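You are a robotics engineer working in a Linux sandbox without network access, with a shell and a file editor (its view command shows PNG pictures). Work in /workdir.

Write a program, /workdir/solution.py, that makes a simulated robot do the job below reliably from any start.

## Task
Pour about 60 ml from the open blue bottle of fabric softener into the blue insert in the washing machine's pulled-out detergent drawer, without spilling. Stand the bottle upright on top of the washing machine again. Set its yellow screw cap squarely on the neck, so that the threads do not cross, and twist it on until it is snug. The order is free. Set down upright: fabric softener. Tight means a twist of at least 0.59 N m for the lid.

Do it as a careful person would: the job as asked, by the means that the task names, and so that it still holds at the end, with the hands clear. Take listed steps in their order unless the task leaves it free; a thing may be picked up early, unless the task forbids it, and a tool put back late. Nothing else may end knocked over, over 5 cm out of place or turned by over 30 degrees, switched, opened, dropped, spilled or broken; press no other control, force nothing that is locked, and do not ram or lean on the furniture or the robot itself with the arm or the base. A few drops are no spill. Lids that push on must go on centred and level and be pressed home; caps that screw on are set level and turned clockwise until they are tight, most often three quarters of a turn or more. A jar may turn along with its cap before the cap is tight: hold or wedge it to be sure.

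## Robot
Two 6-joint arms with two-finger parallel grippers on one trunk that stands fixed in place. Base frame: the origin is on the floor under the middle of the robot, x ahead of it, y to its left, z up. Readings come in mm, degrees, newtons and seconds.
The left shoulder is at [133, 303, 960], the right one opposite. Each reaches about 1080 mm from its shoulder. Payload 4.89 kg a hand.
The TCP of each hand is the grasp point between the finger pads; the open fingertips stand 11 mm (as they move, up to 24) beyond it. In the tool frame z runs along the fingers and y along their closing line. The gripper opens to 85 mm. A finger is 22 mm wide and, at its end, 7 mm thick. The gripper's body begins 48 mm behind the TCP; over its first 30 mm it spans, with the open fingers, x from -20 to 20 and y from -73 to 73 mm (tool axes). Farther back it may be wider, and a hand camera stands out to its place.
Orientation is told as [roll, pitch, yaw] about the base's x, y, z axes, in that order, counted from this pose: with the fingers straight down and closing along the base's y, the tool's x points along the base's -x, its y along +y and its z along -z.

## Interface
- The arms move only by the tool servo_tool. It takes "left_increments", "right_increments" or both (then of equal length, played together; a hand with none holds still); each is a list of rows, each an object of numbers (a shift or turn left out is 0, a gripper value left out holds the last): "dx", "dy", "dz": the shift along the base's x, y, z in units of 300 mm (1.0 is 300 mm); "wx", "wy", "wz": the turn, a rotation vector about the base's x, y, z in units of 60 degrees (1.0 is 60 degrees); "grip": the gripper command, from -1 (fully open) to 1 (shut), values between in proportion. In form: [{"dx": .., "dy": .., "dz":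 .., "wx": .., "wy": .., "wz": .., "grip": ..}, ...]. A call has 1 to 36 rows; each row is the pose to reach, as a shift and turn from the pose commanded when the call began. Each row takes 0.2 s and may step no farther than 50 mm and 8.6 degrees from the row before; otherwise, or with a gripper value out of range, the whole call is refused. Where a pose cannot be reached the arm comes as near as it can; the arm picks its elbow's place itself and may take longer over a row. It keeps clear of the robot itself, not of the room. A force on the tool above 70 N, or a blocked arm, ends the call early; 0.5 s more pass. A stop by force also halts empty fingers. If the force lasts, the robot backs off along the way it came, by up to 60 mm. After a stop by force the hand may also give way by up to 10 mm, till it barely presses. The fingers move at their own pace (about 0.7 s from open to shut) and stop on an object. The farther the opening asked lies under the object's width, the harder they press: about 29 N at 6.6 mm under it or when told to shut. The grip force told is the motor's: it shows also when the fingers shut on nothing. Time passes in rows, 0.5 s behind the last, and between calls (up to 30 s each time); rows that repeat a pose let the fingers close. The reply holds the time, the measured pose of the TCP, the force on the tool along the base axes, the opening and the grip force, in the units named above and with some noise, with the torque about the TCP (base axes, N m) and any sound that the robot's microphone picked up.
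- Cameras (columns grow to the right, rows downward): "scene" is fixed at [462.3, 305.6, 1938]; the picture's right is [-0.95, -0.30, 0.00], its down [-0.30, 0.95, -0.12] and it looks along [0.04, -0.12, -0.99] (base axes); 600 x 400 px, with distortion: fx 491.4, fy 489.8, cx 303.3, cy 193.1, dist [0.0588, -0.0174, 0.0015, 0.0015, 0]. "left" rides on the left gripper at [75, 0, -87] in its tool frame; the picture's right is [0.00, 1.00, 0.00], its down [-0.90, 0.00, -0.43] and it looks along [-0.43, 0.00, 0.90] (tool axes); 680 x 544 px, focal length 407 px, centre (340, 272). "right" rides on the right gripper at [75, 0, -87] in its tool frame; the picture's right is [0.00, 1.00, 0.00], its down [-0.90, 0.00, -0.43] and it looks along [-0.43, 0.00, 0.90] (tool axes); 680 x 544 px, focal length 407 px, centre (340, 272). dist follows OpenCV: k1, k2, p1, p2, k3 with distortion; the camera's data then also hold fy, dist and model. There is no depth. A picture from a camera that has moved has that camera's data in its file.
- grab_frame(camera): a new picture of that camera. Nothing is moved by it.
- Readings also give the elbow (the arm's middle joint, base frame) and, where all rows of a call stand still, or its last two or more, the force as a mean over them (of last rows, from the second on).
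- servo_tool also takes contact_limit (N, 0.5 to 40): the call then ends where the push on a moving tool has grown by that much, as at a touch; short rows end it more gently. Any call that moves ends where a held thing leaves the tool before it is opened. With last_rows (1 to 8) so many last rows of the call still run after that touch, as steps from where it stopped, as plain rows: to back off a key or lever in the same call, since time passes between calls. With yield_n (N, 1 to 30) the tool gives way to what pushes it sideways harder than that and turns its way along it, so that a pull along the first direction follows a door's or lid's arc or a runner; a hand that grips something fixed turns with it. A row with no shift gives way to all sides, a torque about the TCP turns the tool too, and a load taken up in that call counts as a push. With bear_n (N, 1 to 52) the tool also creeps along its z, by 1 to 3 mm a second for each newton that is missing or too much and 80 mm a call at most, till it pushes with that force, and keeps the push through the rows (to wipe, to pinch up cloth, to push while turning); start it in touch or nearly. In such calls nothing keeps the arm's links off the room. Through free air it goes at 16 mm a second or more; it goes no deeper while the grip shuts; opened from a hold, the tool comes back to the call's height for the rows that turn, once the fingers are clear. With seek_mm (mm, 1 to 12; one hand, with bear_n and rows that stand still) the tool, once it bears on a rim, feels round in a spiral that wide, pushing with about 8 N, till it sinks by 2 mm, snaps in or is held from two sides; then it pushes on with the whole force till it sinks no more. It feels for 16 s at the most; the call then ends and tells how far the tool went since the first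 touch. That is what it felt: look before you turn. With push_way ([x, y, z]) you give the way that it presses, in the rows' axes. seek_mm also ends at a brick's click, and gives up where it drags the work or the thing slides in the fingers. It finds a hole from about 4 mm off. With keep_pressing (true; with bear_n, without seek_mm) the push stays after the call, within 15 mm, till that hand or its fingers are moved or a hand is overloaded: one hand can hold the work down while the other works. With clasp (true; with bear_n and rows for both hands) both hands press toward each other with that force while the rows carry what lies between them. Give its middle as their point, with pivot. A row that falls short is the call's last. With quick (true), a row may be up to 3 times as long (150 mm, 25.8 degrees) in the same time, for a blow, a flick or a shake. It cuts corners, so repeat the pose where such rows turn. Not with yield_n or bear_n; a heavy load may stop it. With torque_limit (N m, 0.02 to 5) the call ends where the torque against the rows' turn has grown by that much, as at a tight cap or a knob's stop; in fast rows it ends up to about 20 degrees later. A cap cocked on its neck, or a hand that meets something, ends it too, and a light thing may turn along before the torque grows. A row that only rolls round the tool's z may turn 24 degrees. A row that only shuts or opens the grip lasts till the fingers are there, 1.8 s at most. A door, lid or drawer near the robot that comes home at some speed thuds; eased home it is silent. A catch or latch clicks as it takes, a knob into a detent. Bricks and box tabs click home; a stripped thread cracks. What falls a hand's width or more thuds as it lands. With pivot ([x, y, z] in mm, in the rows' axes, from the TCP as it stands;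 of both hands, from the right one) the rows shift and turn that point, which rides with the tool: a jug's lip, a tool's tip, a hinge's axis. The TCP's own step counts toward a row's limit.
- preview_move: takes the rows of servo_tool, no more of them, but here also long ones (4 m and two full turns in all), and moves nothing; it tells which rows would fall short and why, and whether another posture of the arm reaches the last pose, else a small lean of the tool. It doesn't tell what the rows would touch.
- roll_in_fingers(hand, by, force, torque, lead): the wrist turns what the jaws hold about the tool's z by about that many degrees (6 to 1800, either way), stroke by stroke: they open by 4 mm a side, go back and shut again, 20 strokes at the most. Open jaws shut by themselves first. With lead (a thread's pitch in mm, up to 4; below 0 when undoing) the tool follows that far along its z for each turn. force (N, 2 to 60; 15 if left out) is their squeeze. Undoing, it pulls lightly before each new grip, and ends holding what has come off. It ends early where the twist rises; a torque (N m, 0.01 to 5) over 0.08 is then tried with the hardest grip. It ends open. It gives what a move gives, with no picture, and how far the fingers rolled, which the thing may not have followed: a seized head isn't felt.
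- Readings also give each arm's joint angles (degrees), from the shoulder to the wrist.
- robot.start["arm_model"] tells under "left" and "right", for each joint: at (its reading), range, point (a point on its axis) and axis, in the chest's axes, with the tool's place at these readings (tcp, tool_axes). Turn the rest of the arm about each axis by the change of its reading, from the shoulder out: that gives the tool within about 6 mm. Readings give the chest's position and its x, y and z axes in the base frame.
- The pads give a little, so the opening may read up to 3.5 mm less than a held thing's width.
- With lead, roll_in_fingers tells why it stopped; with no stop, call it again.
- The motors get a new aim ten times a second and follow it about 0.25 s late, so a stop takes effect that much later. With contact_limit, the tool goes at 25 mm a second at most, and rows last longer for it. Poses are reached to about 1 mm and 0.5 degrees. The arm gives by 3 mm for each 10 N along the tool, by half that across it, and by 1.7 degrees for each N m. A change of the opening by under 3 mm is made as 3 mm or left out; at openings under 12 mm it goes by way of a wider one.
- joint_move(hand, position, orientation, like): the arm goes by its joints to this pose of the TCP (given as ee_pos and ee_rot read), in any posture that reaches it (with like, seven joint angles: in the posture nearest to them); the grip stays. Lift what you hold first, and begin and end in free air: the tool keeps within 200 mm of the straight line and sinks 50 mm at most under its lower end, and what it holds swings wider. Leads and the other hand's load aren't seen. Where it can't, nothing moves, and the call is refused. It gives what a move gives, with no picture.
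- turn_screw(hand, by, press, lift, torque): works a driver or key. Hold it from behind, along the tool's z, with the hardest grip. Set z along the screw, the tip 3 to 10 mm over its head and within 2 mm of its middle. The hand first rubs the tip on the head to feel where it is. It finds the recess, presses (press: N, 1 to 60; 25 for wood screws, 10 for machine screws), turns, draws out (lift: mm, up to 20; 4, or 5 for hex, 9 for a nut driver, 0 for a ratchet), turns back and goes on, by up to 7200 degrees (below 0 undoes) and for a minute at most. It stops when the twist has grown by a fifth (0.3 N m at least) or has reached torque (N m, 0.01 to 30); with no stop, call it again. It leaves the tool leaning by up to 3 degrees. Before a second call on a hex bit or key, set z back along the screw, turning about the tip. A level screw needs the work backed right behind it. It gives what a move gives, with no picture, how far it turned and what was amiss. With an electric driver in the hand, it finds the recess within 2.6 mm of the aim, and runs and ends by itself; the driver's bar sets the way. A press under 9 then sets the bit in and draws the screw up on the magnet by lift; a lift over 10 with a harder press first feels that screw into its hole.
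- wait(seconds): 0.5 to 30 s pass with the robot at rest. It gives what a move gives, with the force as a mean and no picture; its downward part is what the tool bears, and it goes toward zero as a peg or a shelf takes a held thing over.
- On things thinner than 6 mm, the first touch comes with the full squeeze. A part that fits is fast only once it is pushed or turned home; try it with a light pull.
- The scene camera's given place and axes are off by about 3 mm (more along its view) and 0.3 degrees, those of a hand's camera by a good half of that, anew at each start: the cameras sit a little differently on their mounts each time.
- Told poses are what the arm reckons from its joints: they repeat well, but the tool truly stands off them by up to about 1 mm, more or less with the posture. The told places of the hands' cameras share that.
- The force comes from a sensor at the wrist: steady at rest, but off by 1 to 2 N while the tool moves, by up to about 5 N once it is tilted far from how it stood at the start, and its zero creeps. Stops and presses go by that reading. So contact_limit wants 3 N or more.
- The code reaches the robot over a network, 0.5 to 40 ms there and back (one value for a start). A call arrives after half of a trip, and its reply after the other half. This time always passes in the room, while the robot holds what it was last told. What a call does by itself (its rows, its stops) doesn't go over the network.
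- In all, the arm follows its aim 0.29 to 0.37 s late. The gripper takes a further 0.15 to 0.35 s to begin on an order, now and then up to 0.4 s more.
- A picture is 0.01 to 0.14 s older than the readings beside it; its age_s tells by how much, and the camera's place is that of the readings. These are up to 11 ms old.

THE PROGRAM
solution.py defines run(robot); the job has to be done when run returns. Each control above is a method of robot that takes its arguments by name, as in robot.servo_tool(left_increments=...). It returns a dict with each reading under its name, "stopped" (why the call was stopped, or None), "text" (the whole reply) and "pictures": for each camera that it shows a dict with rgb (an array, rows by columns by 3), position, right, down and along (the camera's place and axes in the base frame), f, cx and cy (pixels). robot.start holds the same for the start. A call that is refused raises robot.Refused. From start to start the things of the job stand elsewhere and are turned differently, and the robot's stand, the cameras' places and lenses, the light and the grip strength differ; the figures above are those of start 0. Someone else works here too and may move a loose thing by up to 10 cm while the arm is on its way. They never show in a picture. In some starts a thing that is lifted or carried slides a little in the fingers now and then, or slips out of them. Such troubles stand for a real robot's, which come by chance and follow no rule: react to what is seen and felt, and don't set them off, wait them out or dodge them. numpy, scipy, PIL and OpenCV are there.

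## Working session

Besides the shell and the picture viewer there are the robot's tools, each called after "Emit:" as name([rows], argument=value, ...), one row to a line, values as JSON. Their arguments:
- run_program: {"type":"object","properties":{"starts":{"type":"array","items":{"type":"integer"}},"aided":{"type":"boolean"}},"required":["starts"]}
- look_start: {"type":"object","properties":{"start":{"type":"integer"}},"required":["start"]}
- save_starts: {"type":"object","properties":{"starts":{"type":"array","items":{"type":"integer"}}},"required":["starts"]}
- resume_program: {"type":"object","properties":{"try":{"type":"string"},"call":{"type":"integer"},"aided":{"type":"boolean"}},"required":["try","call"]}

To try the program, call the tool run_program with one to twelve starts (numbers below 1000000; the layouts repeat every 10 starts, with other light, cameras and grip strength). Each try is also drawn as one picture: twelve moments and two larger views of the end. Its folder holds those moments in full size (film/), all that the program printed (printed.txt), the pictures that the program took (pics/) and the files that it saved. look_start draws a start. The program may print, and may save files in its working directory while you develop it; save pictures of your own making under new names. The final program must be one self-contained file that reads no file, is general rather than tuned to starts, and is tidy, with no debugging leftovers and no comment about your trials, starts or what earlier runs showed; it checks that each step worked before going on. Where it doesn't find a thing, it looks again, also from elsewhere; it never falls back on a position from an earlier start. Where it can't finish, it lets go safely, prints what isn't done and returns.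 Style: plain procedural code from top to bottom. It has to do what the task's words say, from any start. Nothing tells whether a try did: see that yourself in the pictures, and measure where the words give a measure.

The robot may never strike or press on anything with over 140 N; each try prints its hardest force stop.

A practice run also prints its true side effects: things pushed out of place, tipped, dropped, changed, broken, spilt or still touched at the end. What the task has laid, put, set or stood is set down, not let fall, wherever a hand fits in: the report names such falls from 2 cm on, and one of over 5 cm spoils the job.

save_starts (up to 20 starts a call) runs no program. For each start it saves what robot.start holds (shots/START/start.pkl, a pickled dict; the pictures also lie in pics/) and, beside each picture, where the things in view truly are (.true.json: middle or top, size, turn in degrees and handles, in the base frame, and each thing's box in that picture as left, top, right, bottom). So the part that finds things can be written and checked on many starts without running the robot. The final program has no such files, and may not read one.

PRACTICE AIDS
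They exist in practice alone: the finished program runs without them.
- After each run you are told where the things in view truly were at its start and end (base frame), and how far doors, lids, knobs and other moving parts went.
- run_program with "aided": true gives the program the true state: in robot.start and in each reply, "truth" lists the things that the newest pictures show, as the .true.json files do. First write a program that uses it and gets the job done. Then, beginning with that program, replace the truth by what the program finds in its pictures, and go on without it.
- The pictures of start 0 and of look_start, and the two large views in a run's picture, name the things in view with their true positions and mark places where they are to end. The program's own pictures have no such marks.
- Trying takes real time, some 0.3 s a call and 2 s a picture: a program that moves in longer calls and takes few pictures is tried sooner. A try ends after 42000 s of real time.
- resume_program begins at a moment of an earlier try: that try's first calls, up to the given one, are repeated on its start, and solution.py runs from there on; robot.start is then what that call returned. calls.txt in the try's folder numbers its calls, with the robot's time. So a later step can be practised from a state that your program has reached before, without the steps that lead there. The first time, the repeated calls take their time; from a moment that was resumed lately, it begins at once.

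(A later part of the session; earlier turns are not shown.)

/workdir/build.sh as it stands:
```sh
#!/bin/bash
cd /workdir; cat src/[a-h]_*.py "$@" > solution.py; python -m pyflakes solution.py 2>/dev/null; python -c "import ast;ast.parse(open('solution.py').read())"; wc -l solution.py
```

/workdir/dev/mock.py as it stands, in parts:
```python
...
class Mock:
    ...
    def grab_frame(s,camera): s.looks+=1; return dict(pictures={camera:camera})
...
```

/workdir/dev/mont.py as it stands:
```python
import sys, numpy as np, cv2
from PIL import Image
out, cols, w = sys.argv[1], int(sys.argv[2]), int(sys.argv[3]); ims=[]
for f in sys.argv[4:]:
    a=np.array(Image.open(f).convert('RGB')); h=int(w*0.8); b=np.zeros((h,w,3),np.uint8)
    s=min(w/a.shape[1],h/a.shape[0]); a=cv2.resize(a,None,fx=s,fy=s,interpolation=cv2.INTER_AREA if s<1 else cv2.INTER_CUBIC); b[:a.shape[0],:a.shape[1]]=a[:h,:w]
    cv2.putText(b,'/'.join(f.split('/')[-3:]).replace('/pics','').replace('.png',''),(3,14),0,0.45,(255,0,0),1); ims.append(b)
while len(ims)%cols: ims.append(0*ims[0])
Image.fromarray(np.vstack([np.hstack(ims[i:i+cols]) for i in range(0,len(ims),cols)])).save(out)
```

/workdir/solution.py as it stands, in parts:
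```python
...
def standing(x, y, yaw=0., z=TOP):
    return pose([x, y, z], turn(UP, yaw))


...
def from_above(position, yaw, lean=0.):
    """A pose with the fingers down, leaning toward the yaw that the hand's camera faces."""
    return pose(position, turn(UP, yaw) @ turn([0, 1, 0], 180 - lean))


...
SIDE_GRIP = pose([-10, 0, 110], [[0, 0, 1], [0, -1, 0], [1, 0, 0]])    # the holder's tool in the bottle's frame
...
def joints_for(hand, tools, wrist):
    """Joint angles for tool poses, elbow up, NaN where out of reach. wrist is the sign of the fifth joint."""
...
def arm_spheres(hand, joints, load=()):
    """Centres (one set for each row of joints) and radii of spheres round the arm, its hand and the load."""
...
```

```bash
cd /workdir; grep -n -E " (30[5-9]|31[0-2]|49[4-9]|50[0-3])\.[0-9] s" runs/040_start72/calls.txt; ls runs/040_start72/pics | grep png | tr '\n' ' '; ls runs/040_start72/film; ls runs/040_start71/pics | grep png | tr '\n' ' '; ls runs/039_start71/pics | grep png | tr '\n' ' '; cat dev/xlib.py | head -60
```

```text
172:172 305.6 s servo_tool
173:173 308.3 s servo_tool
174:174 308.3 s grab_frame
175:175 310.0 s servo_tool
176:176 310.0 s grab_frame
177:177 311.5 s servo_tool
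178:178 312.3 s servo_tool
287:287 494.5 s servo_tool
288:288 499.6 s servo_tool
289:289 499.6 s grab_frame
290:290 501.3 s servo_tool
291:291 501.3 s grab_frame
292:292 502.8 s servo_tool
293:293 503.6 s servo_tool
000_left.png 000_right.png 000_scene.png 003_left.png 008_left.png 010_left.png 039_left.png 040_left.png 042_left.png 065_left.png 066_left.png 077_left.png 095_left.png 096_left.png 102_left.png 119_left.png 148_left.png 154_scene.png 155_right.png 156_left.png 159_left.png 166_right.png 177_left.png 179_left.png 184_left.png 186_left.png 189_left.png 207_left.png 209_left.png 216_scene.png 217_right.png 218_left.png 220_left.png 222_left.png 224_left.png 226_left.png 229_left.png 238_left.png 240_left.png 246_scene.png 247_right.png 248_left.png 250_left.png 252_left.png 254_left.png 256_left.png 259_left.png 278_left.png 283_scene.png 284_right.png 285_left.png 287_left.png 293_right.png 303_left.png 306_left.png 310_left.png 312_left.png 315_left.png 329_left.png 331_left.png 338_scene.png 339_right.png 340_left.png 342_left.png 344_left.png 346_left.png 348_left.png 351_left.png 360_left.png 362_left.png 368_scene.png 369_right.png 370_left.png 372_left.png 374_left.png 376_left.png 378_left.png 381_left.png 390_left.png 392_left.png 398_scene.png 399_right.png 400_left.png 402_left.png 404_left.png 406_left.png 408_left.png 411_left.png 419_left.png 422_left.png 00_0s.png
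01_44s.png
02_76s.png
03_110s.png
04_139s.png
05_203s.png
06_240s.png
07_318s.png
08_394s.png
09_510s.png
10_585s.png
11_640s.png
000_left.png 000_right.png 000_scene.png 003_left.png 008_left.png 011_left.png 035_left.png 036_left.png 037_scene.png 039_left.png 062_left.png 063_left.png 074_left.png 093_left.png 094_left.png 101_left.png 119_left.png 120_left.png 125_left.png 142_left.png 143_left.png 148_left.png 165_left.png 190_left.png 192_left.png 197_left.png 199_left.png 204_left.png 206_left.png 221_left.png 000_left.png 000_right.png 000_scene.png 003_left.png 008_left.png 011_left.png 035_left.png 036_left.png 038_left.png 061_left.png 062_left.png 073_left.png 092_left.png 093_left.png 102_left.png 120_left.png 121_left.png 130_left.png 147_left.png 148_left.png 155_left.png 172_left.png 173_left.png 178_left.png 216_left.png 218_left.png 223_left.png 225_left.png 229_left.png 232_left.png 248_left.png 
import json, time, pickle
LOG = []
def setup(robot, start):
    st = pickle.load(open('/workdir/shots/%d/start.pkl' % start, 'rb'))
    w = SimpleNamespace(robot=SimpleNamespace(start=st), reply=st, machine=None, things={}, capped=False)
    survey(w); w.pour = choose_pour(w); w.robot, w.reply = robot, robot.start; w.hold = SIDE_GRIP
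    return w
def wt(w):
    h = w.pour.holder; z = tool_of(w, h)[:3, 2]
    return float((w.reply[h + '_torque'] + np.cross(.138 * z, w.reply[h + '_contact_force'])) @ np.cross(UP, z) / .148)
def log(w, tag):
    h = w.pour.holder
    r = w.reply; e = dict(tag=tag, t=r['time_s'], F=r.get(h + '_mean force'), f=r[h + '_contact_force'], T=r[h + '_torque'], p=r[h + '_ee_pos'], rot=r[h + '_ee_rot'], q=r[h + '_joint angles'], tilt=tilt_of(w), real=time.time(), W=wt(w), text=[l for l in r['text'].split('\n') if not l.startswith(('left_', 'right_', 'time', 'chest'))])
    LOG.append(e); json.dump(LOG, open('log.json', 'w')); return e
def still(w, tag):
    servo(w, w.pour.holder, [{}]); return log(w, tag)
def roll(w, ds):
    z = tool_of(w, w.pour.holder)[:3, 2] * -w.pour.side
    servo(w, w.pour.holder, [dict(zip(('wx', 'wy', 'wz'), (z * d / 60).tolist())) for d in ds]); return log(w, 'roll')
def bobs(w, n, tag):
    out = []
    for k in range(n):
        servo(w, w.pour.holder, [{'dz': 5 / 300}, {}, {}, {}]); out.append(log(w, tag)['W'])
    print(tag, 'W %.3f +- %.3f' % (np.mean(out), np.std(out) / np.sqrt(n)), 'F %.3f' % np.mean([e['F'][2] for e in LOG[-n:]]))
    return np.mean(out)
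_t0 = [time.time()]
def show(w, tag):
    h = w.pour.holder; e = log(w, tag); now = time.time(); e['dt'] = now - _t0[0]; e['Tz'] = float(np.array(e['T']) @ tool_of(w, h)[:3, 2])
    print('%.1f %-12s tilt %.2f F %s W %.0f Tz %.3f gap %.1f real %.0f' % (e['t'], tag, e['tilt'], '%.0f' % (e['F'][2] / ML) if e['F'] else '-', e['W'] / ML, e['Tz'], w.reply[h + '_finger_gap'], e['dt']), flush=True); _t0[0] = time.time(); return e
```

```bash
cd /workdir; mkdir -p keep/71a keep/71b keep/72; cp runs/039_start71/pics/* keep/71a/; cp runs/040_start71/pics/* keep/71b/; cp runs/040_start72/pics/{209,331,040,042,095}_left.* keep/72/; python dev/mont.py /tmp/a.png 3 560 keep/71b/{036_left,039_left,074_left,101_left,143_left,037_scene}.png; python dev/mont.py /tmp/b.png 2 680 keep/72/{209,331}_left.png; cat keep/72/209_left.json keep/72/331_left.json; cat dev/t30.py
```

```text
{"position": [517.5, 150.3, 1021.9], "right": [-0.5013, 0.8652, -0.0116], "down": [0.7773, 0.4563, 0.4331], "along": [0.38, 0.2082, -0.9013], "f": 407.4, "cx": 340.0, "cy": 272.0, "age_s": 0.04}{"position": [481.2, 261.6, 1025.6], "right": [0.9662, -0.2565, 0.0233], "down": [-0.2416, -0.8715, 0.4268], "along": [-0.0892, -0.418, -0.904], "f": 407.4, "cx": 340.0, "cy": 272.0, "age_s": 0.037}import sys; sys.path.insert(0,'dev')
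from t29 import *
import copy
for shape in (LOOKS['insert'][4],rings([(6,52,52),(50,55,55)],4.5,32),rings([(0,50,50),(50,55,55)],6,32)):
    LOOKS['insert']=(*LOOKS['insert'][:4],shape); out=[]
    for s,t,a,b in ALL:
        w=D[s]; exp=pouring_pose(w.pour,t)
        for n in (a,b):
            p=load(f'keep/{s}/pics/{n}.png')
            i=seen_near(p,'insert',w.things['insert'],lambda n:standing(*n,0),0,place(exp,LOOKS['lifted bottle'][4])); si=S['s']
            bb=seen_near(p,'lifted bottle',exp,slid,0,place(i,shape))
            out.append((si,np.linalg.norm(i[:2,3]-TRUE[s][:2]),S['s']))
    o=np.array(out); print((o[:,0]*100).astype(int),o[:,1].round().astype(int),'bottle',(o[:,2]*100).astype(int))
    out=[]
    for s in range(20):
        st=pickle.load(open(f'shots/{s}/start.pkl','rb')); w=SimpleNamespace(robot=SimpleNamespace(start=st),reply=st,machine=None,things={}); P=find_machine(w); T=things(s)
        tt=T['washing machine top']; M=standing(*tt['top'][:2],tt['yaw']+90,0)@pose([-293,-238,0])
        sc=sightings(w,st['pictures']['scene'],'insert'); i=seen_near(st['pictures']['scene'],'insert',w.things['insert'],lambda n:standing(*n,0),0)
        out.append((100*sc[0][0] if sc else 0,100*S['s'],np.linalg.norm(w.things['insert'][:2,3]-T['detergent insert']['centre'][:2]),distance(M,w.machine)))
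    print(np.array(out).T.round().astype(int))
```

View /tmp/a.png

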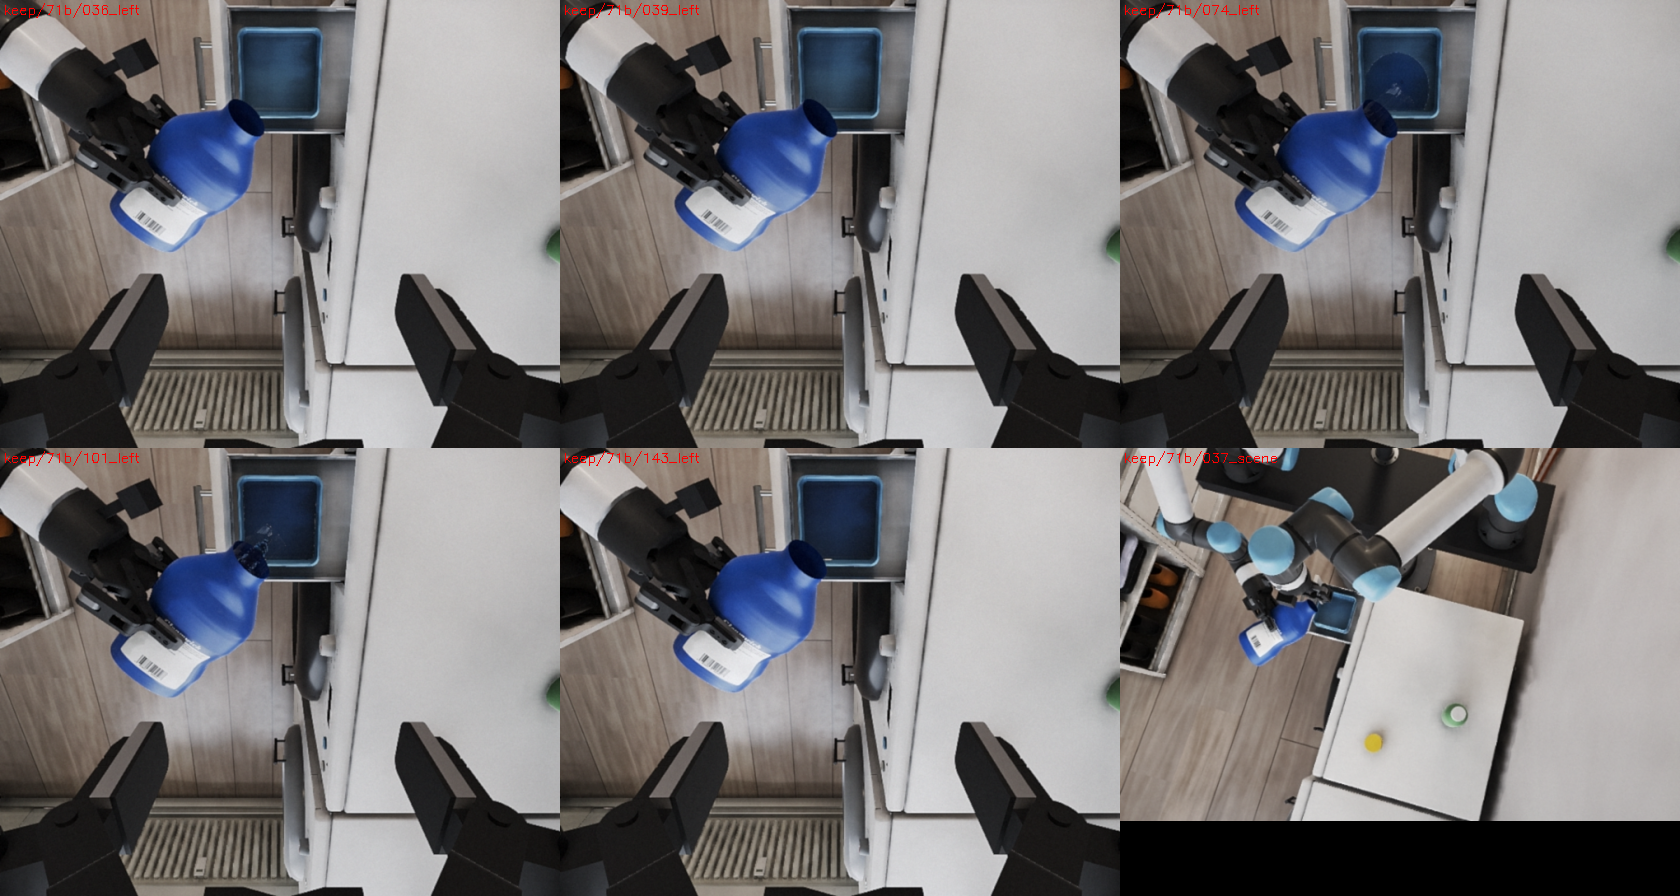

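View /tmp/b.png

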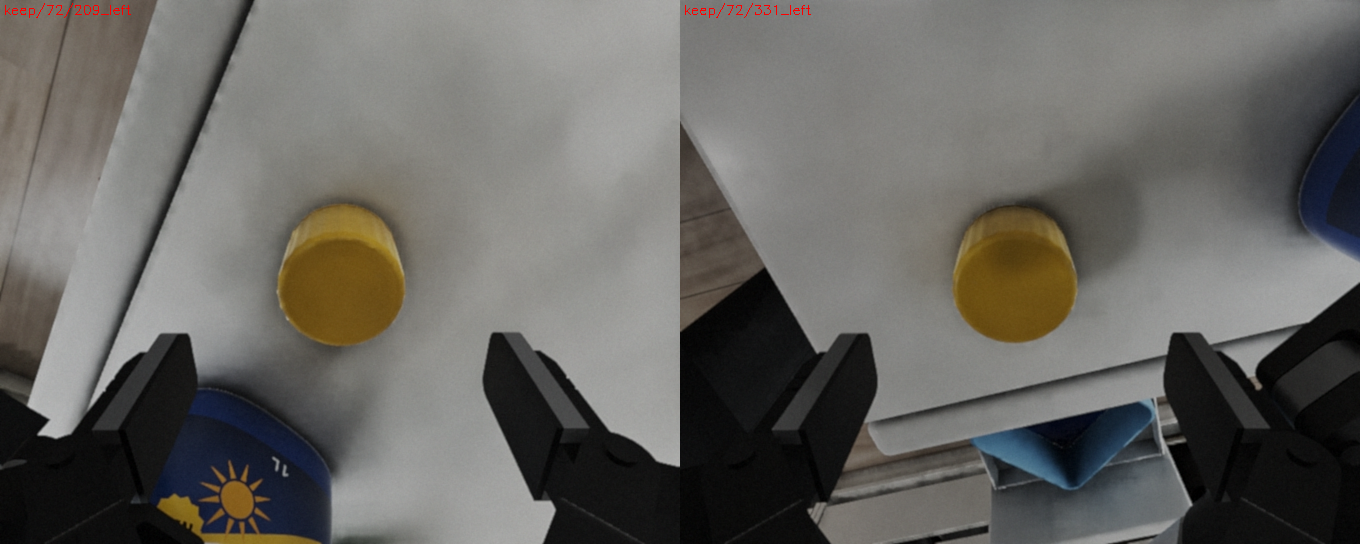

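```bash
cd /workdir; ./build.sh >/dev/null; cat > dev/t31.py <<'E'
import sys; sys.path.insert(0,'.')
from solution import *
np.set_printoptions(precision=1,suppress=True,linewidth=200)
for (rx,ry,ryaw),(lx,ly,lyaw) in (((712,189.4,75),(582.6,186.5,30)),((627.9,192.4,45),(463.2,189,255))):
    R=standing(0,0,ryaw)@SIDE_GRIP; R[:2,3]=rx,ry
    a=arm_spheres('right',joints_for('right',R,-1))
    for z in (1003,980,960,945,933,920,900,878):
        b=arm_spheres('left',joints_for('left',from_above([lx,ly,z],lyaw),1))
        g=np.linalg.norm(b[0][0][:,None]-a[0][0][None],axis=2)-b[1][:,None]-a[1]
        idx=np.dstack(np.unravel_index(np.argsort(g,None)[:3],g.shape))[0]
        print(z,[(tuple(int(v) for v in i),round(g[tuple(i)],1)) for i in idx])
E
python dev/t31.py; cat dev/t29.py | head -50; cat dev/mock.py
```

```text
1003 [((23, 21), np.float64(23.8)), ((21, 18), np.float64(33.1)), ((21, 21), np.float64(41.9))]
980 [((23, 21), np.float64(12.8)), ((21, 21), np.float64(23.4)), ((21, 18), np.float64(36.3))]
960 [((21, 21), np.float64(9.6)), ((23, 21), np.float64(9.8)), ((21, 17), np.float64(27.8))]
945 [((21, 21), np.float64(1.7)), ((23, 21), np.float64(12.5)), ((21, 17), np.float64(22.9))]
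933 [((21, 21), np.float64(-2.4)), ((23, 21), np.float64(17.2)), ((19, 21), np.float64(18.2))]
920 [((21, 21), np.float64(-4.0)), ((19, 21), np.float64(10.5)), ((19, 23), np.float64(14.0))]
900 [((21, 21), np.float64(-0.3)), ((19, 21), np.float64(2.5)), ((19, 23), np.float64(4.4))]
878 [((19, 21), np.float64(1.0)), ((19, 23), np.float64(2.5)), ((17, 21), np.float64(3.4))]
1003 [((20, 18), np.float64(10.7)), ((19, 13), np.float64(24.8)), ((22, 17), np.float64(25.3))]
980 [((20, 18), np.float64(14.8)), ((22, 17), np.float64(17.1)), ((20, 17), np.float64(20.1))]
960 [((20, 17), np.float64(8.8)), ((20, 16), np.float64(12.3)), ((22, 17), np.float64(15.0))]
945 [((20, 17), np.float64(2.7)), ((20, 16), np.float64(7.0)), ((20, 21), np.float64(9.1))]
933 [((20, 17), np.float64(-0.4)), ((20, 16), np.float64(4.4)), ((20, 21), np.float64(5.5))]
920 [((20, 17), np.float64(-1.5)), ((20, 16), np.float64(3.5)), ((20, 21), np.float64(4.1))]
900 [((20, 17), np.float64(1.2)), ((20, 16), np.float64(5.7)), ((20, 21), np.float64(7.3))]
878 [((19, 16), np.float64(8.6)), ((20, 17), np.float64(9.8)), ((19, 15), np.float64(11.2))]
import sys; sys.path.insert(0,'dev')
from t28 import *
TRUE={53:(526,-4,90),54:None,56:(500,18,-23),59:None,57:(329,-100,-148),52:(455,15,40),66:(500,18,-23),63:(526,-4,90)}
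from t2 import things
for s in (54,59): t=things(s%10)['detergent insert']; TRUE[s]=(*t['centre'][:2],t['yaw'])
ALL=[(s,t,a+'_left',b+'_left') for s,t,a,b in CASES]+[(s,v[1],*v[0]) for s,v in NEW.items()]
_cm=G['colour_mask']
def cm(k):
    def f(p,name):
        m=_cm(p,name)
        if name=='insert':
            h,s,v=hsv_of(p); m=without_specks(m&(s*v>k*np.percentile((s*v)[m&S['near']],90)))
        return m
    return f
if __name__=='__main__':
 for shape in (LOOKS['insert'][4],rings([(0,50,50),(50,55,55)],6,32)):
  LOOKS['insert']=(*LOOKS['insert'][:4],shape)
  for k in (0,.3,.4,.5,.6):
    G['colour_mask']=cm(k); out=[]
    for s,t,a,b in ALL:
        w=D[s]; exp=pouring_pose(w.pour,t)
        for n in (a,b):
            p=load(f'keep/{s}/pics/{n}.png'); S['near']=outline_mask(p,place(w.things['insert'],shape),20)
            i=seen_near(p,'insert',w.things['insert'],lambda n:standing(*n,0),0,place(exp,LOOKS['lifted bottle'][4])); out.append((S['s'],np.linalg.norm(i[:2,3]-TRUE[s][:2]) if i is not None else 99))
    o=np.array(out); print(k,(o[:,0]*100).astype(int),o[:,1].round().astype(int))
 G['colour_mask']=_cm
 C=[]
 for s,t,a,b in ALL:
    w=D[s]; exp=pouring_pose(w.pour,t); p=load(f'keep/{s}/pics/{a}.png'); L=LOOKS['lifted bottle']
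    near=outline_mask(p,place(exp,L[4]),25); ins=outline_mask(p,place(standing(*TRUE[s],741),LOOKS['insert'][4]),22)
    m=(colour_mask(p,'bottle')&ins&outline_mask(p,place(exp,L[4]),12)|colour_mask(p,'lifted bottle')&~ins)&near
    C.append((p,exp,m,dot(tips_of(m),COMPASS.T)+.5))
 def shape(x): return np.vstack([rings([(MOUTH,21.8,21.8)]),rings([(x[0],x[1],x[2]),(x[0]+10,x[3],x[4]),(x[5],x[6],x[9]),(x[7],x[8],x[9])],x[10]/10)])
 x0=np.array([2,50,26,55,30,150,55,170,54,31,14.]); N=11
 def res(x): return np.concatenate([(project(p,place(exp@slid(x[N+3*k:N+3+3*k]),shape(x)))@COMPASS).max(0)-r for k,(p,exp,m,r) in enumerate(C)]+[.3*(x[:N]-x0)])
 r=least_squares(res,np.r_[x0,np.zeros(24)],loss='soft_l1'); print(r.x[:N],r.x[N:].reshape(8,3).T); print(r.fun[:256].reshape(8,32).round().astype(int))
import sys,glob,time,json,pickle,traceback; sys.path.insert(0,'dev')
import numpy as np
G={}
exec(''.join(open(f).read() for f in sorted(glob.glob('src/[a-h]_*.py'))),G); globals().update({k:v for k,v in G.items() if not k.startswith('__')})
from t2 import things
np.set_printoptions(precision=0,suppress=True,linewidth=200)
import os; DROPS=int(os.environ.get('DROPS',0))
class Mock:
    class Refused(Exception): pass
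    def __init__(s,machine,T,tools,rng,shove=None):
        s.M=machine; s.T=T; s.tool=tools; s.wrist=dict(left=1,right=1); s.gap=dict(left=85.,right=85.); s.held=dict(left=None,right=None); s.t=0; s.rng=rng
        s.worst=(1e9,''); s.log=[]; s.torque=0; s.shove=shove; s.drop=DROPS; s.ml=rng.uniform(330,480); s.poured=0; s.looks=0; s.start=s.reply(); s.start['pictures']={c:c for c in ('scene','left','right')}
    def reply(s,stopped=None,**k):
        r=dict(stopped=stopped,text='',time_s=s.t,**k)
        for h in HANDS:
            r[h+'_ee_pos']=s.tool[h][:3,3].tolist(); r[h+'_ee_rot']=Rotation.from_matrix(s.tool[h][:3,:3]@np.diag([-1.,1,-1])).as_euler('xyz',degrees=True).tolist()
            r[h+'_joint angles']=np.insert(joints_for(h,s.tool[h],s.wrist[h])[0],2,0).tolist(); r[h+'_finger_gap']=s.gap[h]; r[h+'_grasp_force']=30 if s.held[h] else 0
            wt=(s.ml*.0098+.6) if s.held[h] and s.held[h][0]=='bottle' and place(s.T['bottle'],BOTTLE_HULL)[:,2].min()>TOP+.5 or s.T['bottle'][2,2]<.9 and s.held[h] else 0
            r[h+'_mean force']=r[h+'_contact_force']=[0,0,-wt]; r[h+'_torque']=np.cross(.01*s.tool[h][:3,2],[0,0,-wt])+[0,0,s.torque]
        return r
    def check(s,h,q,tag):
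        w=SimpleNamespace(machine=s.M); c,r=arm_spheres(h,q)
        near={n:f for n,f in s.T.items() if n in BULK and not(s.held[h] and s.held[h][0]==n) and (n!='cap' or np.linalg.norm(f[:3,3]-s.tool[h][:3,3])>60) and np.linalg.norm((f[:3,3]-c[0,-1]/2-c[0,-2]/2)[:2])>(75 if n=='bottle' else 45) and f[2,2]>.99 and abs(f[2,3]-TOP)<30}
        load=load_of(BOTTLE_HULL if s.held[h][0]=='bottle' else CAP_HULL,s.held[h][1],0) if s.held[h] else ()
        o=other(h); g=min(room_round(w,h,q,near,load)[0],sphere_gap((c,r),arm_spheres(o,joints_for(o,s.tool[o],s.wrist[o])))[0])
        if g<s.worst[0]: s.worst=(round(float(g),1),h,tag,s.tool[h][:3,3].round(),round(s.t))
    def put(s,h,T):
        s.tool[h]=T
        if s.held[h]: s.T[s.held[h][0]]=T@np.linalg.inv(s.held[h][1])
        if s.shove and not any(s.held.values()) or s.shove and s.shove=='cap' and not s.held[h]:
            f=s.T[s.shove]
            if np.linalg.norm((T[:3,3]-f[:3,3])[:2])<s.rng.uniform(30,200):
                for _ in range(50):
                    n=pose(np.r_[s.rng.uniform(-70,70,2),0])@f@standing(0,0,s.rng.uniform(-40,40),0); u,v=(np.linalg.inv(s.M)@n)[:2,3]
                    if 60<u<520 and 60<v<420 and all(distance(n,o)>120 for k,o in s.T.items() if k!=s.shove): s.T[s.shove]=n; break
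                s.shove=None
    def flow(s,dt):
        tilt=np.degrees(np.arccos(np.clip(s.T['bottle'][2,2],-1,1))); over=s.ml-(450-(tilt-90)*45) if tilt>60 else 0
        d=max(0,over)*(1-np.exp(-dt*.6)); s.ml-=d; s.poured+=d; s.t+=dt
    def servo_tool(s,left_increments=None,right_increments=None,contact_limit=None,bear_n=None,seek_mm=None,pivot=None,**k):
        h='left' if left_increments else 'right'; rows=left_increments or right_increments; assert 1<=len(rows)<=36
        T0=s.tool[h]; prev=T0; s.flow(.5)
        for i,r in enumerate(rows):
            R=turn(np.array([r.get(k,0) for k in('wx','wy','wz')]),60); pv=np.zeros(3) if pivot is None else np.array(pivot)
            T=pose(T0[:3,3]+pv-R@pv+300*np.array([r.get(k,0) for k in('dx','dy','dz')]),R@T0[:3,:3]); a,b=difference(prev,T); prev=T; s.flow(.2)
            if np.linalg.norm(a)>50 or np.linalg.norm(b)>8.6: raise s.Refused('row too long %s %s'%(a,b))
            q=joints_for(h,T,s.wrist[h])
            if np.isnan(q).any(): s.log.append('unreachable'); return s.reply()
            low=place(T@np.linalg.inv(s.held[h][1]),HULLS[s.held[h][0]] if s.held[h][0]=='bottle' else LOOKS['cap'][4])[:,2].min() if s.held[h] else 9999
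            if contact_limit and low<TOP:
                s.put(h,raised(T,TOP-low)); return s.reply('touch')
            if s.drop and s.held[h] and s.held[h][0]=='cap' and low>TOP+60 and s.rng.random()<.15:
                s.drop-=1; s.put(h,T); s.held[h]=None; s.gap[h]=5.
                for _ in range(200):
                    n=resting(*(T[:2,3]+s.rng.normal(0,80,2)),s.rng.uniform(0,360),s.rng.choice([0,90,90,90,180])); u,v=(np.linalg.inv(s.M)@n)[:2,3]
                    if 25<u<620 and 25<v<470 and np.hypot(*(n-s.T['soap'])[:2,3])>54 and np.hypot(*((np.linalg.inv(s.T['bottle'])@n)[:2,3]/[80,56]))>1: break
                s.T['cap']=n; s.log.append('DROP u%.0f v%.0f tip%.0f soap%.0f bot%.0f'%(u,v,tip_of(n),np.hypot(*(n-s.T['soap'])[:2,3]),np.hypot(*(n-s.T['bottle'])[:2,3]))); return s.reply('left the tool')
            s.put(h,T); s.check(h,q,'servo')
            if s.held[h] and s.held[h][0]=='cap' and getattr(s,'tight',0) and i==0: s.torque+=.2
            if 'grip' in r:
                s.t+=1.5
                if r['grip']<0:
                    if s.held[h] and s.held[h][0]=='bottle' and s.T['bottle'][2,3]<TOP+10: s.T['bottle'][2,3]=TOP
                    s.held[h]=None; s.gap[h]=85.
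                elif not s.held[h]:
                    s.gap[h]=0
                    for n,z,g in(('cap',0,36 if abs(T[:3,1]@s.T['cap'][:3,2])>.7 else 49.5),('bottle',244,42.5),('bottle',110,61.5)):
                        if np.linalg.norm(s.T[n][:3,3]+z*UP-T[:3,3]-10*T[:3,2])<12: s.held[h]=(n,np.linalg.inv(s.T[n])@T); s.gap[h]=g; break
        if bear_n and s.held[h]: s.put(h,raised(s.tool[h],TOP+RIM-CAP_SEAT-s.T['cap'][2,3])); return s.reply('seated' if seek_mm else None)
        return s.reply()
    def joint_move(s,hand,position,orientation,like):
        q0=joints_for(hand,s.tool[hand],s.wrist[hand])[0]; s.wrist[hand]=np.sign(like[5]); s.t+=4; s.log.append('flip '+hand)
        s.put(hand,pose(position,Rotation.from_euler('xyz',orientation,degrees=True).as_matrix()@np.diag([-1.,1,-1])))
        for q in np.linspace(q0,np.delete(like,2),20): s.check(hand,q[None],'joint')
        return s.reply()
    def wait(s,seconds): s.flow(seconds+.5); return s.reply()
    def grab_frame(s,camera): s.looks+=1; return dict(pictures={camera:camera})
    def roll_in_fingers(s,hand,**k): s.t+=45; s.tight=1; s.held[hand]=None; s.gap[hand]=74; return s.reply('the twist at the wrist rose to the torque asked for',**{'fingers rolled':270})
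def play(label,M,T,tools,seed=0,shove=None,verbose=False):
    rng=np.random.default_rng(seed); m=Mock(M,T,tools,rng,shove); W={}
    def sight(w,p,name):
        W['w']=w
        if name=='cap' and m.T['cap'][2,3]>TOP+30: return []
        return [(.9,pose(np.r_[rng.normal(0,4 if p=='scene' else .7,2),0])@m.T[name])]
    G['sightings']=sight; G['machine_from']=lambda p,i:(.9,M@standing(*rng.normal([0,6],4),0,0))
    G['mouth_in']=lambda p,b: m.T['bottle'][:3,3]+MOUTH*UP; G['seen_near']=lambda p,n,e,f,l=0,nb=None: m.T['insert'] if n=='insert' else max([m.T['bottle']@standing(0,0,a,0) for a in (0,180)],key=lambda b:b[:3,0]@e[:3,0]) if n!='cap' else pose(m.T[n][:3,3],e[:3,:3])
    for n in ('move_over_top','make_way'):
        if n+'_0' not in G: G[n+'_0']=G[n]
    def mot(w,name,*a):
        r=G['move_over_top_0'](w,name,*a); m.log.append(name[0]+(('%.0f'%tip_of(m.T[name]) if name=='cap' else '') if r else '-')); return r
    G['move_over_top']=mot
    G['print']=(lambda *a:m.log.append(' '.join(map(str,a)))) 
    t0=time.time()
    try: G['run'](m); err=''
    except Exception as e: err='EXC '+repr(e)+' @ '+' > '.join(f.name for f in traceback.extract_tb(e.__traceback__)[1:])
    p=getattr(W['w'],'pour',None); b=np.linalg.inv(M)@m.T['bottle']
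    print(label,'t %.0f cpu %.0f looks %d'%(m.t,time.time()-t0,m.looks),(p.holder,round(p.yaw),p.side,p.wrist,round(p.heights[-1])) if p else None,'station',b[:2,3],round(yaw_of(b)),'ml %.0f'%m.poured,'worst',m.worst,[l.replace(' poured, and the bottle stands closed on the machine.','') for l in m.log if not l.startswith(('flip','A step failed: left the'))],err,flush=True)
def real(s):
    st=pickle.load(open(f'shots/{s}/start.pkl','rb')); TT=things(s); P=st['pictures']; w=SimpleNamespace(machine=None,things={},reply=st)
    tt=TT['washing machine top']; w.machine=standing(*tt['top'][:2],tt['yaw']+90,0)@pose([-293,-238,0])
    for name in ('insert','bottle','cap','soap'): w.things[name]=max([v for c in P for v in sightings(w,P[c],name)],key=lambda v:v[0])[1]
    return w.machine,w.things,{h:tool_of(w,h) for h in HANDS}
STANDS=[(-247,-72,0),(-297,-72,0),(-347,-72,0),(-397,-72,0),(-447,-72,0),(-347,-172,0),(-250,-270,45),(-197,-222,45),(-150,-290,45),(100,-420,90),(200,-470,90),(300,-420,90)]
def fake(k):
    rng=np.random.default_rng(k); st=STANDS[k%len(STANDS)]; M=np.linalg.inv(standing(*st,0))
    while True:
        T=dict(insert=M@standing(107,rng.uniform(-80,-33),0,741),bottle=M@standing(rng.uniform(100,330),rng.uniform(55,360),rng.uniform(0,180)),cap=M@resting(453,148),soap=M@standing(rng.uniform(320,530),rng.uniform(230,410)))
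        if distance(T['bottle'],T['soap'])>130 and distance(T['cap'],T['soap'])>85 and distance(T['cap'],T['bottle'])>130: break
    return st,M,T,dict(left=from_above([380,rng.uniform(250,420) if st[2]==0 else 200,1280],0),right=from_above([385,-40 if st[2]==0 else -160,1230],0))
if __name__=='__main__':
    mode=sys.argv[1]; ks=range(int(sys.argv[2]),int(sys.argv[3]))
    for k in ks:
        if mode=='real': play(k,*real(k%20),seed=k,shove=None if DROPS else [None,None,'bottle','cap'][k//10%4])
        else: st,*a=fake(k); play((k,st),*a,seed=k,shove=[None,'bottle','cap'][k//12%3])
```

```bash
cd /workdir; cat dev/crop.py; python - <<'E'
from PIL import Image, ImageDraw
fs=['71a/%s_left'%n for n in ('036','038','062','073','093','102','121','130','148','155','173','178')]
W=Image.new('RGB',(4*420,3*480))
for k,f in enumerate(fs):
    im=Image.open(f'keep/{f}.png').crop((120,0,400,320)).resize((420,480),Image.LANCZOS); ImageDraw.Draw(im).text((4,4),f,fill='red'); W.paste(im,(k%4*420,k//4*480))
W.save('/tmp/a.png')
E
awk '{d=$2-p; p=$2; printf "%s:%s:%.1f ", $1, substr($4,1,1), d}' runs/039_start71/calls.txt
```

```text
import sys, numpy as np, cv2
from PIL import Image
out=sys.argv[1]; k=int(sys.argv[2]); ims=[]
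for spec in sys.argv[3:]:
    f,box=spec.split(':'); x0,y0,x1,y1=map(int,box.split(','))
    a=np.array(Image.open(f).convert('RGB'))[y0:y1,x0:x1]; a=cv2.resize(a,None,fx=k,fy=k,interpolation=cv2.INTER_CUBIC)
    for x in range((x0+19)//20*20,x1,20): cv2.line(a,(int((x-x0+.5)*k),0),(int((x-x0+.5)*k),8),(255,0,0)); cv2.putText(a,str(x),(int((x-x0)*k)-10,20),0,0.4,(255,0,0))
    for y in range((y0+19)//20*20,y1,20): cv2.line(a,(0,int((y-y0+.5)*k)),(8,int((y-y0+.5)*k)),(255,0,0)); cv2.putText(a,str(y),(10,int((y-y0)*k)+5),0,0.4,(255,0,0))
    ims.append(a)
h=max(a.shape[0] for a in ims); Image.fromarray(np.hstack([np.pad(a,((0,h-a.shape[0]),(0,0),(0,0))) for a in ims])).save(out)
1:s:8.3 2:g:0.0 3:s:4.5 4:j:2.0 5:s:3.5 6:g:0.0 7:s:1.9 8:g:0.0 9:s:2.2 10:s:2.1 11:s:1.4 12:s:0.9 13:s:1.5 14:s:1.8 15:s:2.1 16:s:2.2 17:s:2.3 18:s:2.3 19:s:1.8 20:s:1.3 21:s:0.9 22:s:2.6 23:s:1.5 24:s:1.4 25:s:1.4 26:s:6.0 27:g:0.1 28:g:0.0 29:s:0.9 30:g:0.0 31:s:1.5 32:s:1.4 33:s:1.4 34:s:1.4 35:s:1.4 36:s:1.4 37:s:1.5 38:s:1.4 39:s:1.4 40:s:1.4 41:s:1.4 42:s:1.5 43:s:1.4 44:s:1.4 45:s:1.4 46:s:1.4 47:s:1.4 48:s:1.5 49:g:0.0 50:g:0.1 51:s:0.8 52:s:3.4 53:s:0.9 54:s:0.8 55:s:0.8 56:s:0.8 57:s:1.2 58:s:2.0 59:g:0.1 60:s:1.4 61:s:1.4 62:s:1.5 63:s:1.4 64:s:1.4 65:s:1.4 66:s:1.4 67:s:1.5 68:s:1.4 69:s:1.4 70:s:1.4 71:s:1.4 72:s:1.4 73:s:1.5 74:g:0.0 75:g:0.1 76:s:0.9 77:s:3.6 78:s:0.9 79:s:0.8 80:s:0.8 81:s:1.2 82:s:2.0 83:g:0.1 84:s:1.4 85:s:1.4 86:s:1.5 87:s:1.4 88:s:1.4 89:s:1.4 90:s:1.4 91:s:1.5 92:s:1.4 93:s:1.4 94:s:1.4 95:s:1.4 96:s:1.4 97:s:1.5 98:g:0.0 99:g:0.1 100:s:0.8 101:s:3.8 102:s:0.8 103:s:0.9 104:s:0.8 105:s:1.2 106:s:2.2 107:g:0.0 108:s:1.5 109:s:1.4 110:s:1.4 111:s:1.4 112:s:1.5 113:s:1.4 114:s:1.4 115:s:1.4 116:s:1.4 117:s:1.5 118:s:1.4 119:s:1.4 120:s:1.4 121:s:1.4 122:g:0.1 123:g:0.0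 124:s:0.9 125:s:4.0 126:s:0.8 127:s:1.8 128:s:2.3 129:g:0.0 130:s:1.4 131:s:1.5 132:s:1.4 133:s:1.4 134:s:1.4 135:s:1.4 136:s:1.4 137:s:1.5 138:s:1.4 139:s:1.4 140:s:1.4 141:s:1.5 142:s:1.4 143:s:1.4 144:g:0.0 145:g:0.1 146:s:0.8 147:s:5.3 148:s:2.4 149:g:0.0 150:s:1.5 151:s:1.4 152:s:1.4 153:s:1.4 154:s:1.5 155:s:1.4 156:s:1.4 157:s:1.4 158:s:1.4 159:s:1.5 160:s:1.4 161:s:1.4 162:s:1.4 163:s:1.4 164:s:6.1 165:s:1.0 166:s:0.9 167:s:1.3 168:s:1.6 169:s:2.1 170:s:2.2 171:s:2.4 172:s:2.4 173:s:2.3 174:s:2.0 175:s:1.7 176:s:1.5 177:s:0.8 178:s:4.2 179:s:1.2 180:s:1.2 181:s:2.0 182:s:3.6 183:g:0.1 184:s:1.7 185:g:0.0 186:s:2.9 187:s:2.0 188:s:2.3 189:g:0.0 190:s:3.7 191:g:0.0 192:s:2.8 193:s:0.8 194:s:4.2 195:g:0.0 196:s:5.5 197:g:0.0 198:r:30.4 199:s:2.0 200:s:1.2 201:s:1.3 202:s:1.2 203:s:1.2 204:s:1.2 205:s:1.2 206:s:1.2 207:s:1.9 208:s:2.2 209:s:1.2 210:s:2.2 211:g:0.1 
```

View /tmp/a.png

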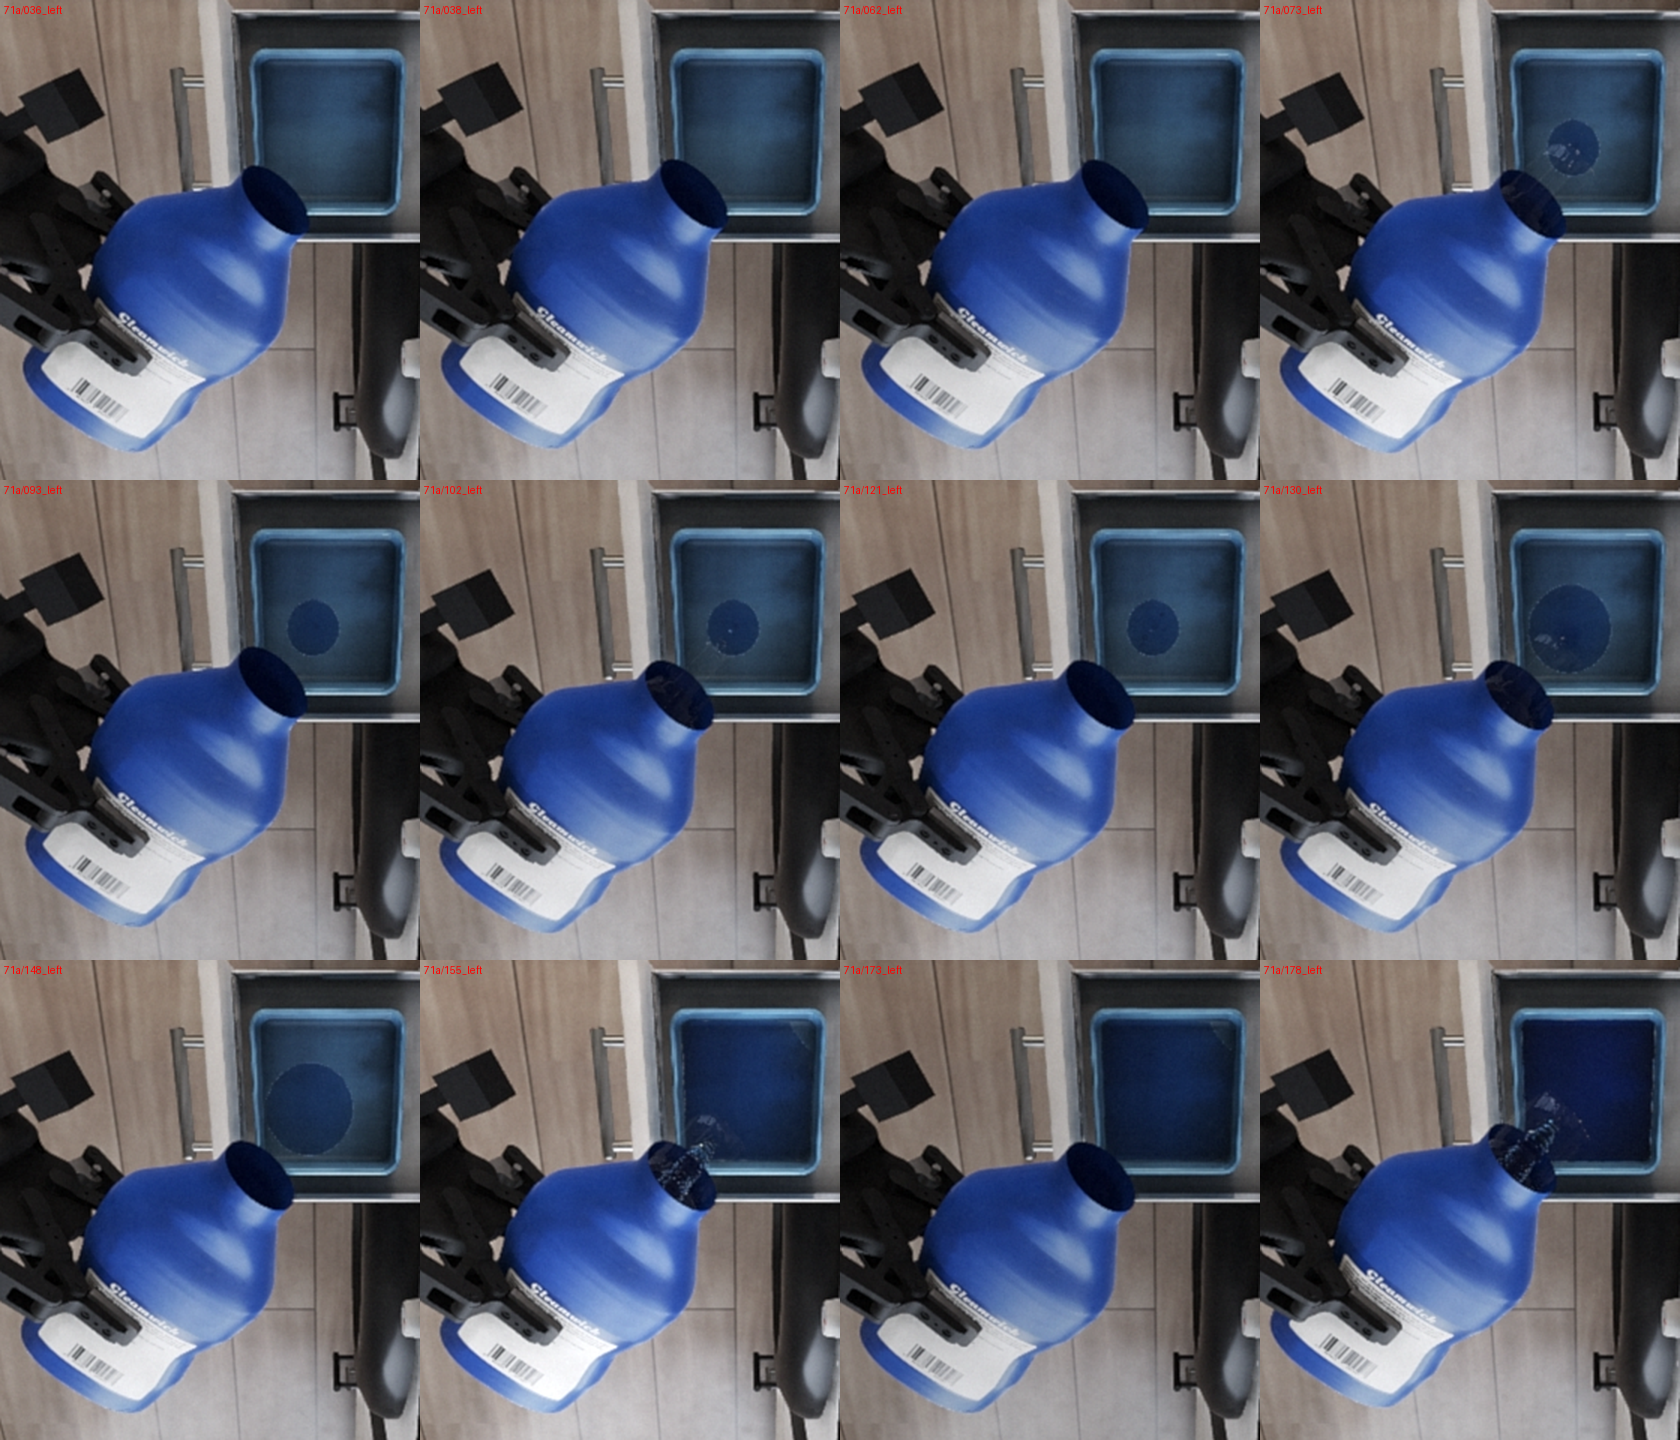

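```bash
cd /workdir; cat > dev/diag.py <<'E'
import pickle
def run(robot):
    r = robot.grab_frame(camera='left')
    s = robot.start
    print({k: s[k] for k in s if k.startswith('right') or k == 'time_s'})
    print([t for t in r.get('truth', []) if 'soft' in t['name'] or 'insert' in t['name']])
    pickle.dump((s, r), open('diag.pkl', 'wb'))
E
cp dev/diag.py solution.py
```

```text
(no output)
```

Emit:
resume_program(try="039_start71", call=26, aided=true)

```text
start 71: the program ran to its end; ended at 56 s after 1 calls; force stops 0; side effects: fabric softener tipped; fabric softener is still touched; picture: runs/041_start71/film.png
truly, at the start (base frame, mm): fabric softener middle [568.0, 220.0, 981.0], turned -100.0 degrees; detergent insert middle [454.0, -8.0, 766.0], turned 0.0 degrees; washing machine top top [640.0, 310.0, 850.0], turned -90.0 degrees
truly, at the end (base frame, mm): fabric softener middle [549.0, -103.0, 907.0], turned -133.0 degrees; detergent insert middle [454.0, -8.0, 766.0], turned 0.0 degrees; washing machine top top [640.0, 310.0, 850.0], turned -90.0 degrees; washing machine detergent drawer middle [454.0, -33.0, 763.0], slid to 170.0 (shut 0.0, open 170.0); washing machine programme dial middle [633.0, 68.0, 779.0], turned to 0.0 degrees (shut 0.0, open 300.0); washing machine start key middle [828.0, 77.0, 775.0], slid to -0.0 (shut 0.0, open 2.0); washing machine power key middle [883.0, 77.0, 775.0], slid to -0.0 (shut 0.0, open 2.0); lid middle [800.0, 220.0, 868.0], turned -90.0 degrees; washing machine door middle [638.0, 61.0, 510.0], turned to 0.0 degrees (shut 0.0, open 125.0)
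truly, parts that move: washing machine detergent drawer slides from 0 (shut) to 170 (open) mm: 170 at the start, 170 to 170 on the way, 170 at the end; washing machine programme dial turns from 0 (shut) to 300 (open) degrees: 0 at the start, 0 to 0 on the way, 0 at the end; washing machine start key slides from 0 (shut) to 2 (open) mm: -0 at the start, -0 to -0 on the way, -0 at the end; washing machine power key slides from 0 (shut) to 2 (open) mm: -0 at the start, -0 to -0 on the way, -0 at the end; washing machine door turns from 0 (shut) to 125 (open) degrees: 0 at the start, 0 to 0 on the way, 0 at the end
{'time_s': 55.9, 'right_ee_pos': [558.5, -127.2, 897.4], 'right_ee_rot': [90.1, 22.5, -44.8], 'right_contact_force': [4.4, -1.1, -2.9], 'right_torque': [0.02, 0.31, 0.67], 'right_finger_gap': 60.0, 'right_grasp_force': 38.4, 'right_joint angles': [-2.2, 22.1, 0.0, 133.4, 65.6, -42.6, -67.4], 'right_elbow': [220.2, -419.0, 1354.1], "right joints allow a turn about the tool's z of": [240.0, -100.0]}
[{'name': 'fabric softener', 'centre': [549.0, -103.0, 907.0], 'size': [112.0, 66.0, 263.0], 'yaw': -133.0, 'tilt': 67, 'foot_top_z': [823.0, 990.0]}, {'name': 'detergent insert', 'centre': [454.0, -8.0, 766.0], 'size': [110.0, 110.0, 50.0], 'yaw': 0.0, 'tilt': 0, 'foot_top_z': [741.0, 791.0]}]
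```

Emit:
resume_program(try="039_start71", call=58, aided=true)

```text
start 71: the program ran to its end; ended at 93 s after 1 calls; force stops 0; side effects: fabric softener tipped; fabric softener is still touched; picture: runs/042_start71/film.png
truly, at the start (base frame, mm): fabric softener middle [568.0, 220.0, 981.0], turned -100.0 degrees; detergent insert middle [454.0, -8.0, 766.0], turned 0.0 degrees; washing machine top top [640.0, 310.0, 850.0], turned -90.0 degrees
truly, at the end (base frame, mm): fabric softener middle [549.0, -105.0, 905.0], turned -133.0 degrees; detergent insert middle [454.0, -8.0, 766.0], turned 0.0 degrees; washing machine top top [640.0, 310.0, 850.0], turned -90.0 degrees; washing machine detergent drawer middle [454.0, -33.0, 763.0], slid to 170.0 (shut 0.0, open 170.0); washing machine programme dial middle [633.0, 68.0, 779.0], turned to 0.0 degrees (shut 0.0, open 300.0); washing machine start key middle [828.0, 77.0, 775.0], slid to -0.0 (shut 0.0, open 2.0); washing machine power key middle [883.0, 77.0, 775.0], slid to -0.0 (shut 0.0, open 2.0); lid middle [800.0, 220.0, 868.0], turned -90.0 degrees; washing machine door middle [638.0, 61.0, 510.0], turned to 0.0 degrees (shut 0.0, open 125.0)
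truly, parts that move: washing machine detergent drawer slides from 0 (shut) to 170 (open) mm: 170 at the start, 170 to 170 on the way, 170 at the end; washing machine programme dial turns from 0 (shut) to 300 (open) degrees: 0 at the start, 0 to 0 on the way, 0 at the end; washing machine start key slides from 0 (shut) to 2 (open) mm: -0 at the start, -0 to -0 on the way, -0 at the end; washing machine power key slides from 0 (shut) to 2 (open) mm: -0 at the start, -0 to -0 on the way, -0 at the end; washing machine door turns from 0 (shut) to 125 (open) degrees: 0 at the start, 0 to 0 on the way, 0 at the end
{'time_s': 93.3, 'right_ee_pos': [559.8, -129.7, 895.2], 'right_ee_rot': [90.2, 22.0, -45.3], 'right_contact_force': [4.6, -1.1, -3.0], 'right_torque': [0.05, 0.3, 0.67], 'right_finger_gap': 60.0, 'right_grasp_force': 37.5, 'right_joint angles': [-2.4, 22.5, 0.0, 133.6, 66.4, -43.0, -67.8], 'right_elbow': [223.2, -420.0, 1353.1], "right joints allow a turn about the tool's z of": [240.0, -100.0]}
[{'name': 'fabric softener', 'centre': [549.0, -105.0, 905.0], 'size': [112.0, 66.0, 263.0], 'yaw': -133.0, 'tilt': 66, 'foot_top_z': [819.0, 992.0]}, {'name': 'detergent insert', 'centre': [454.0, -8.0, 766.0], 'size': [110.0, 110.0, 50.0], 'yaw': 0.0, 'tilt': 0, 'foot_top_z': [741.0, 791.0]}]
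```

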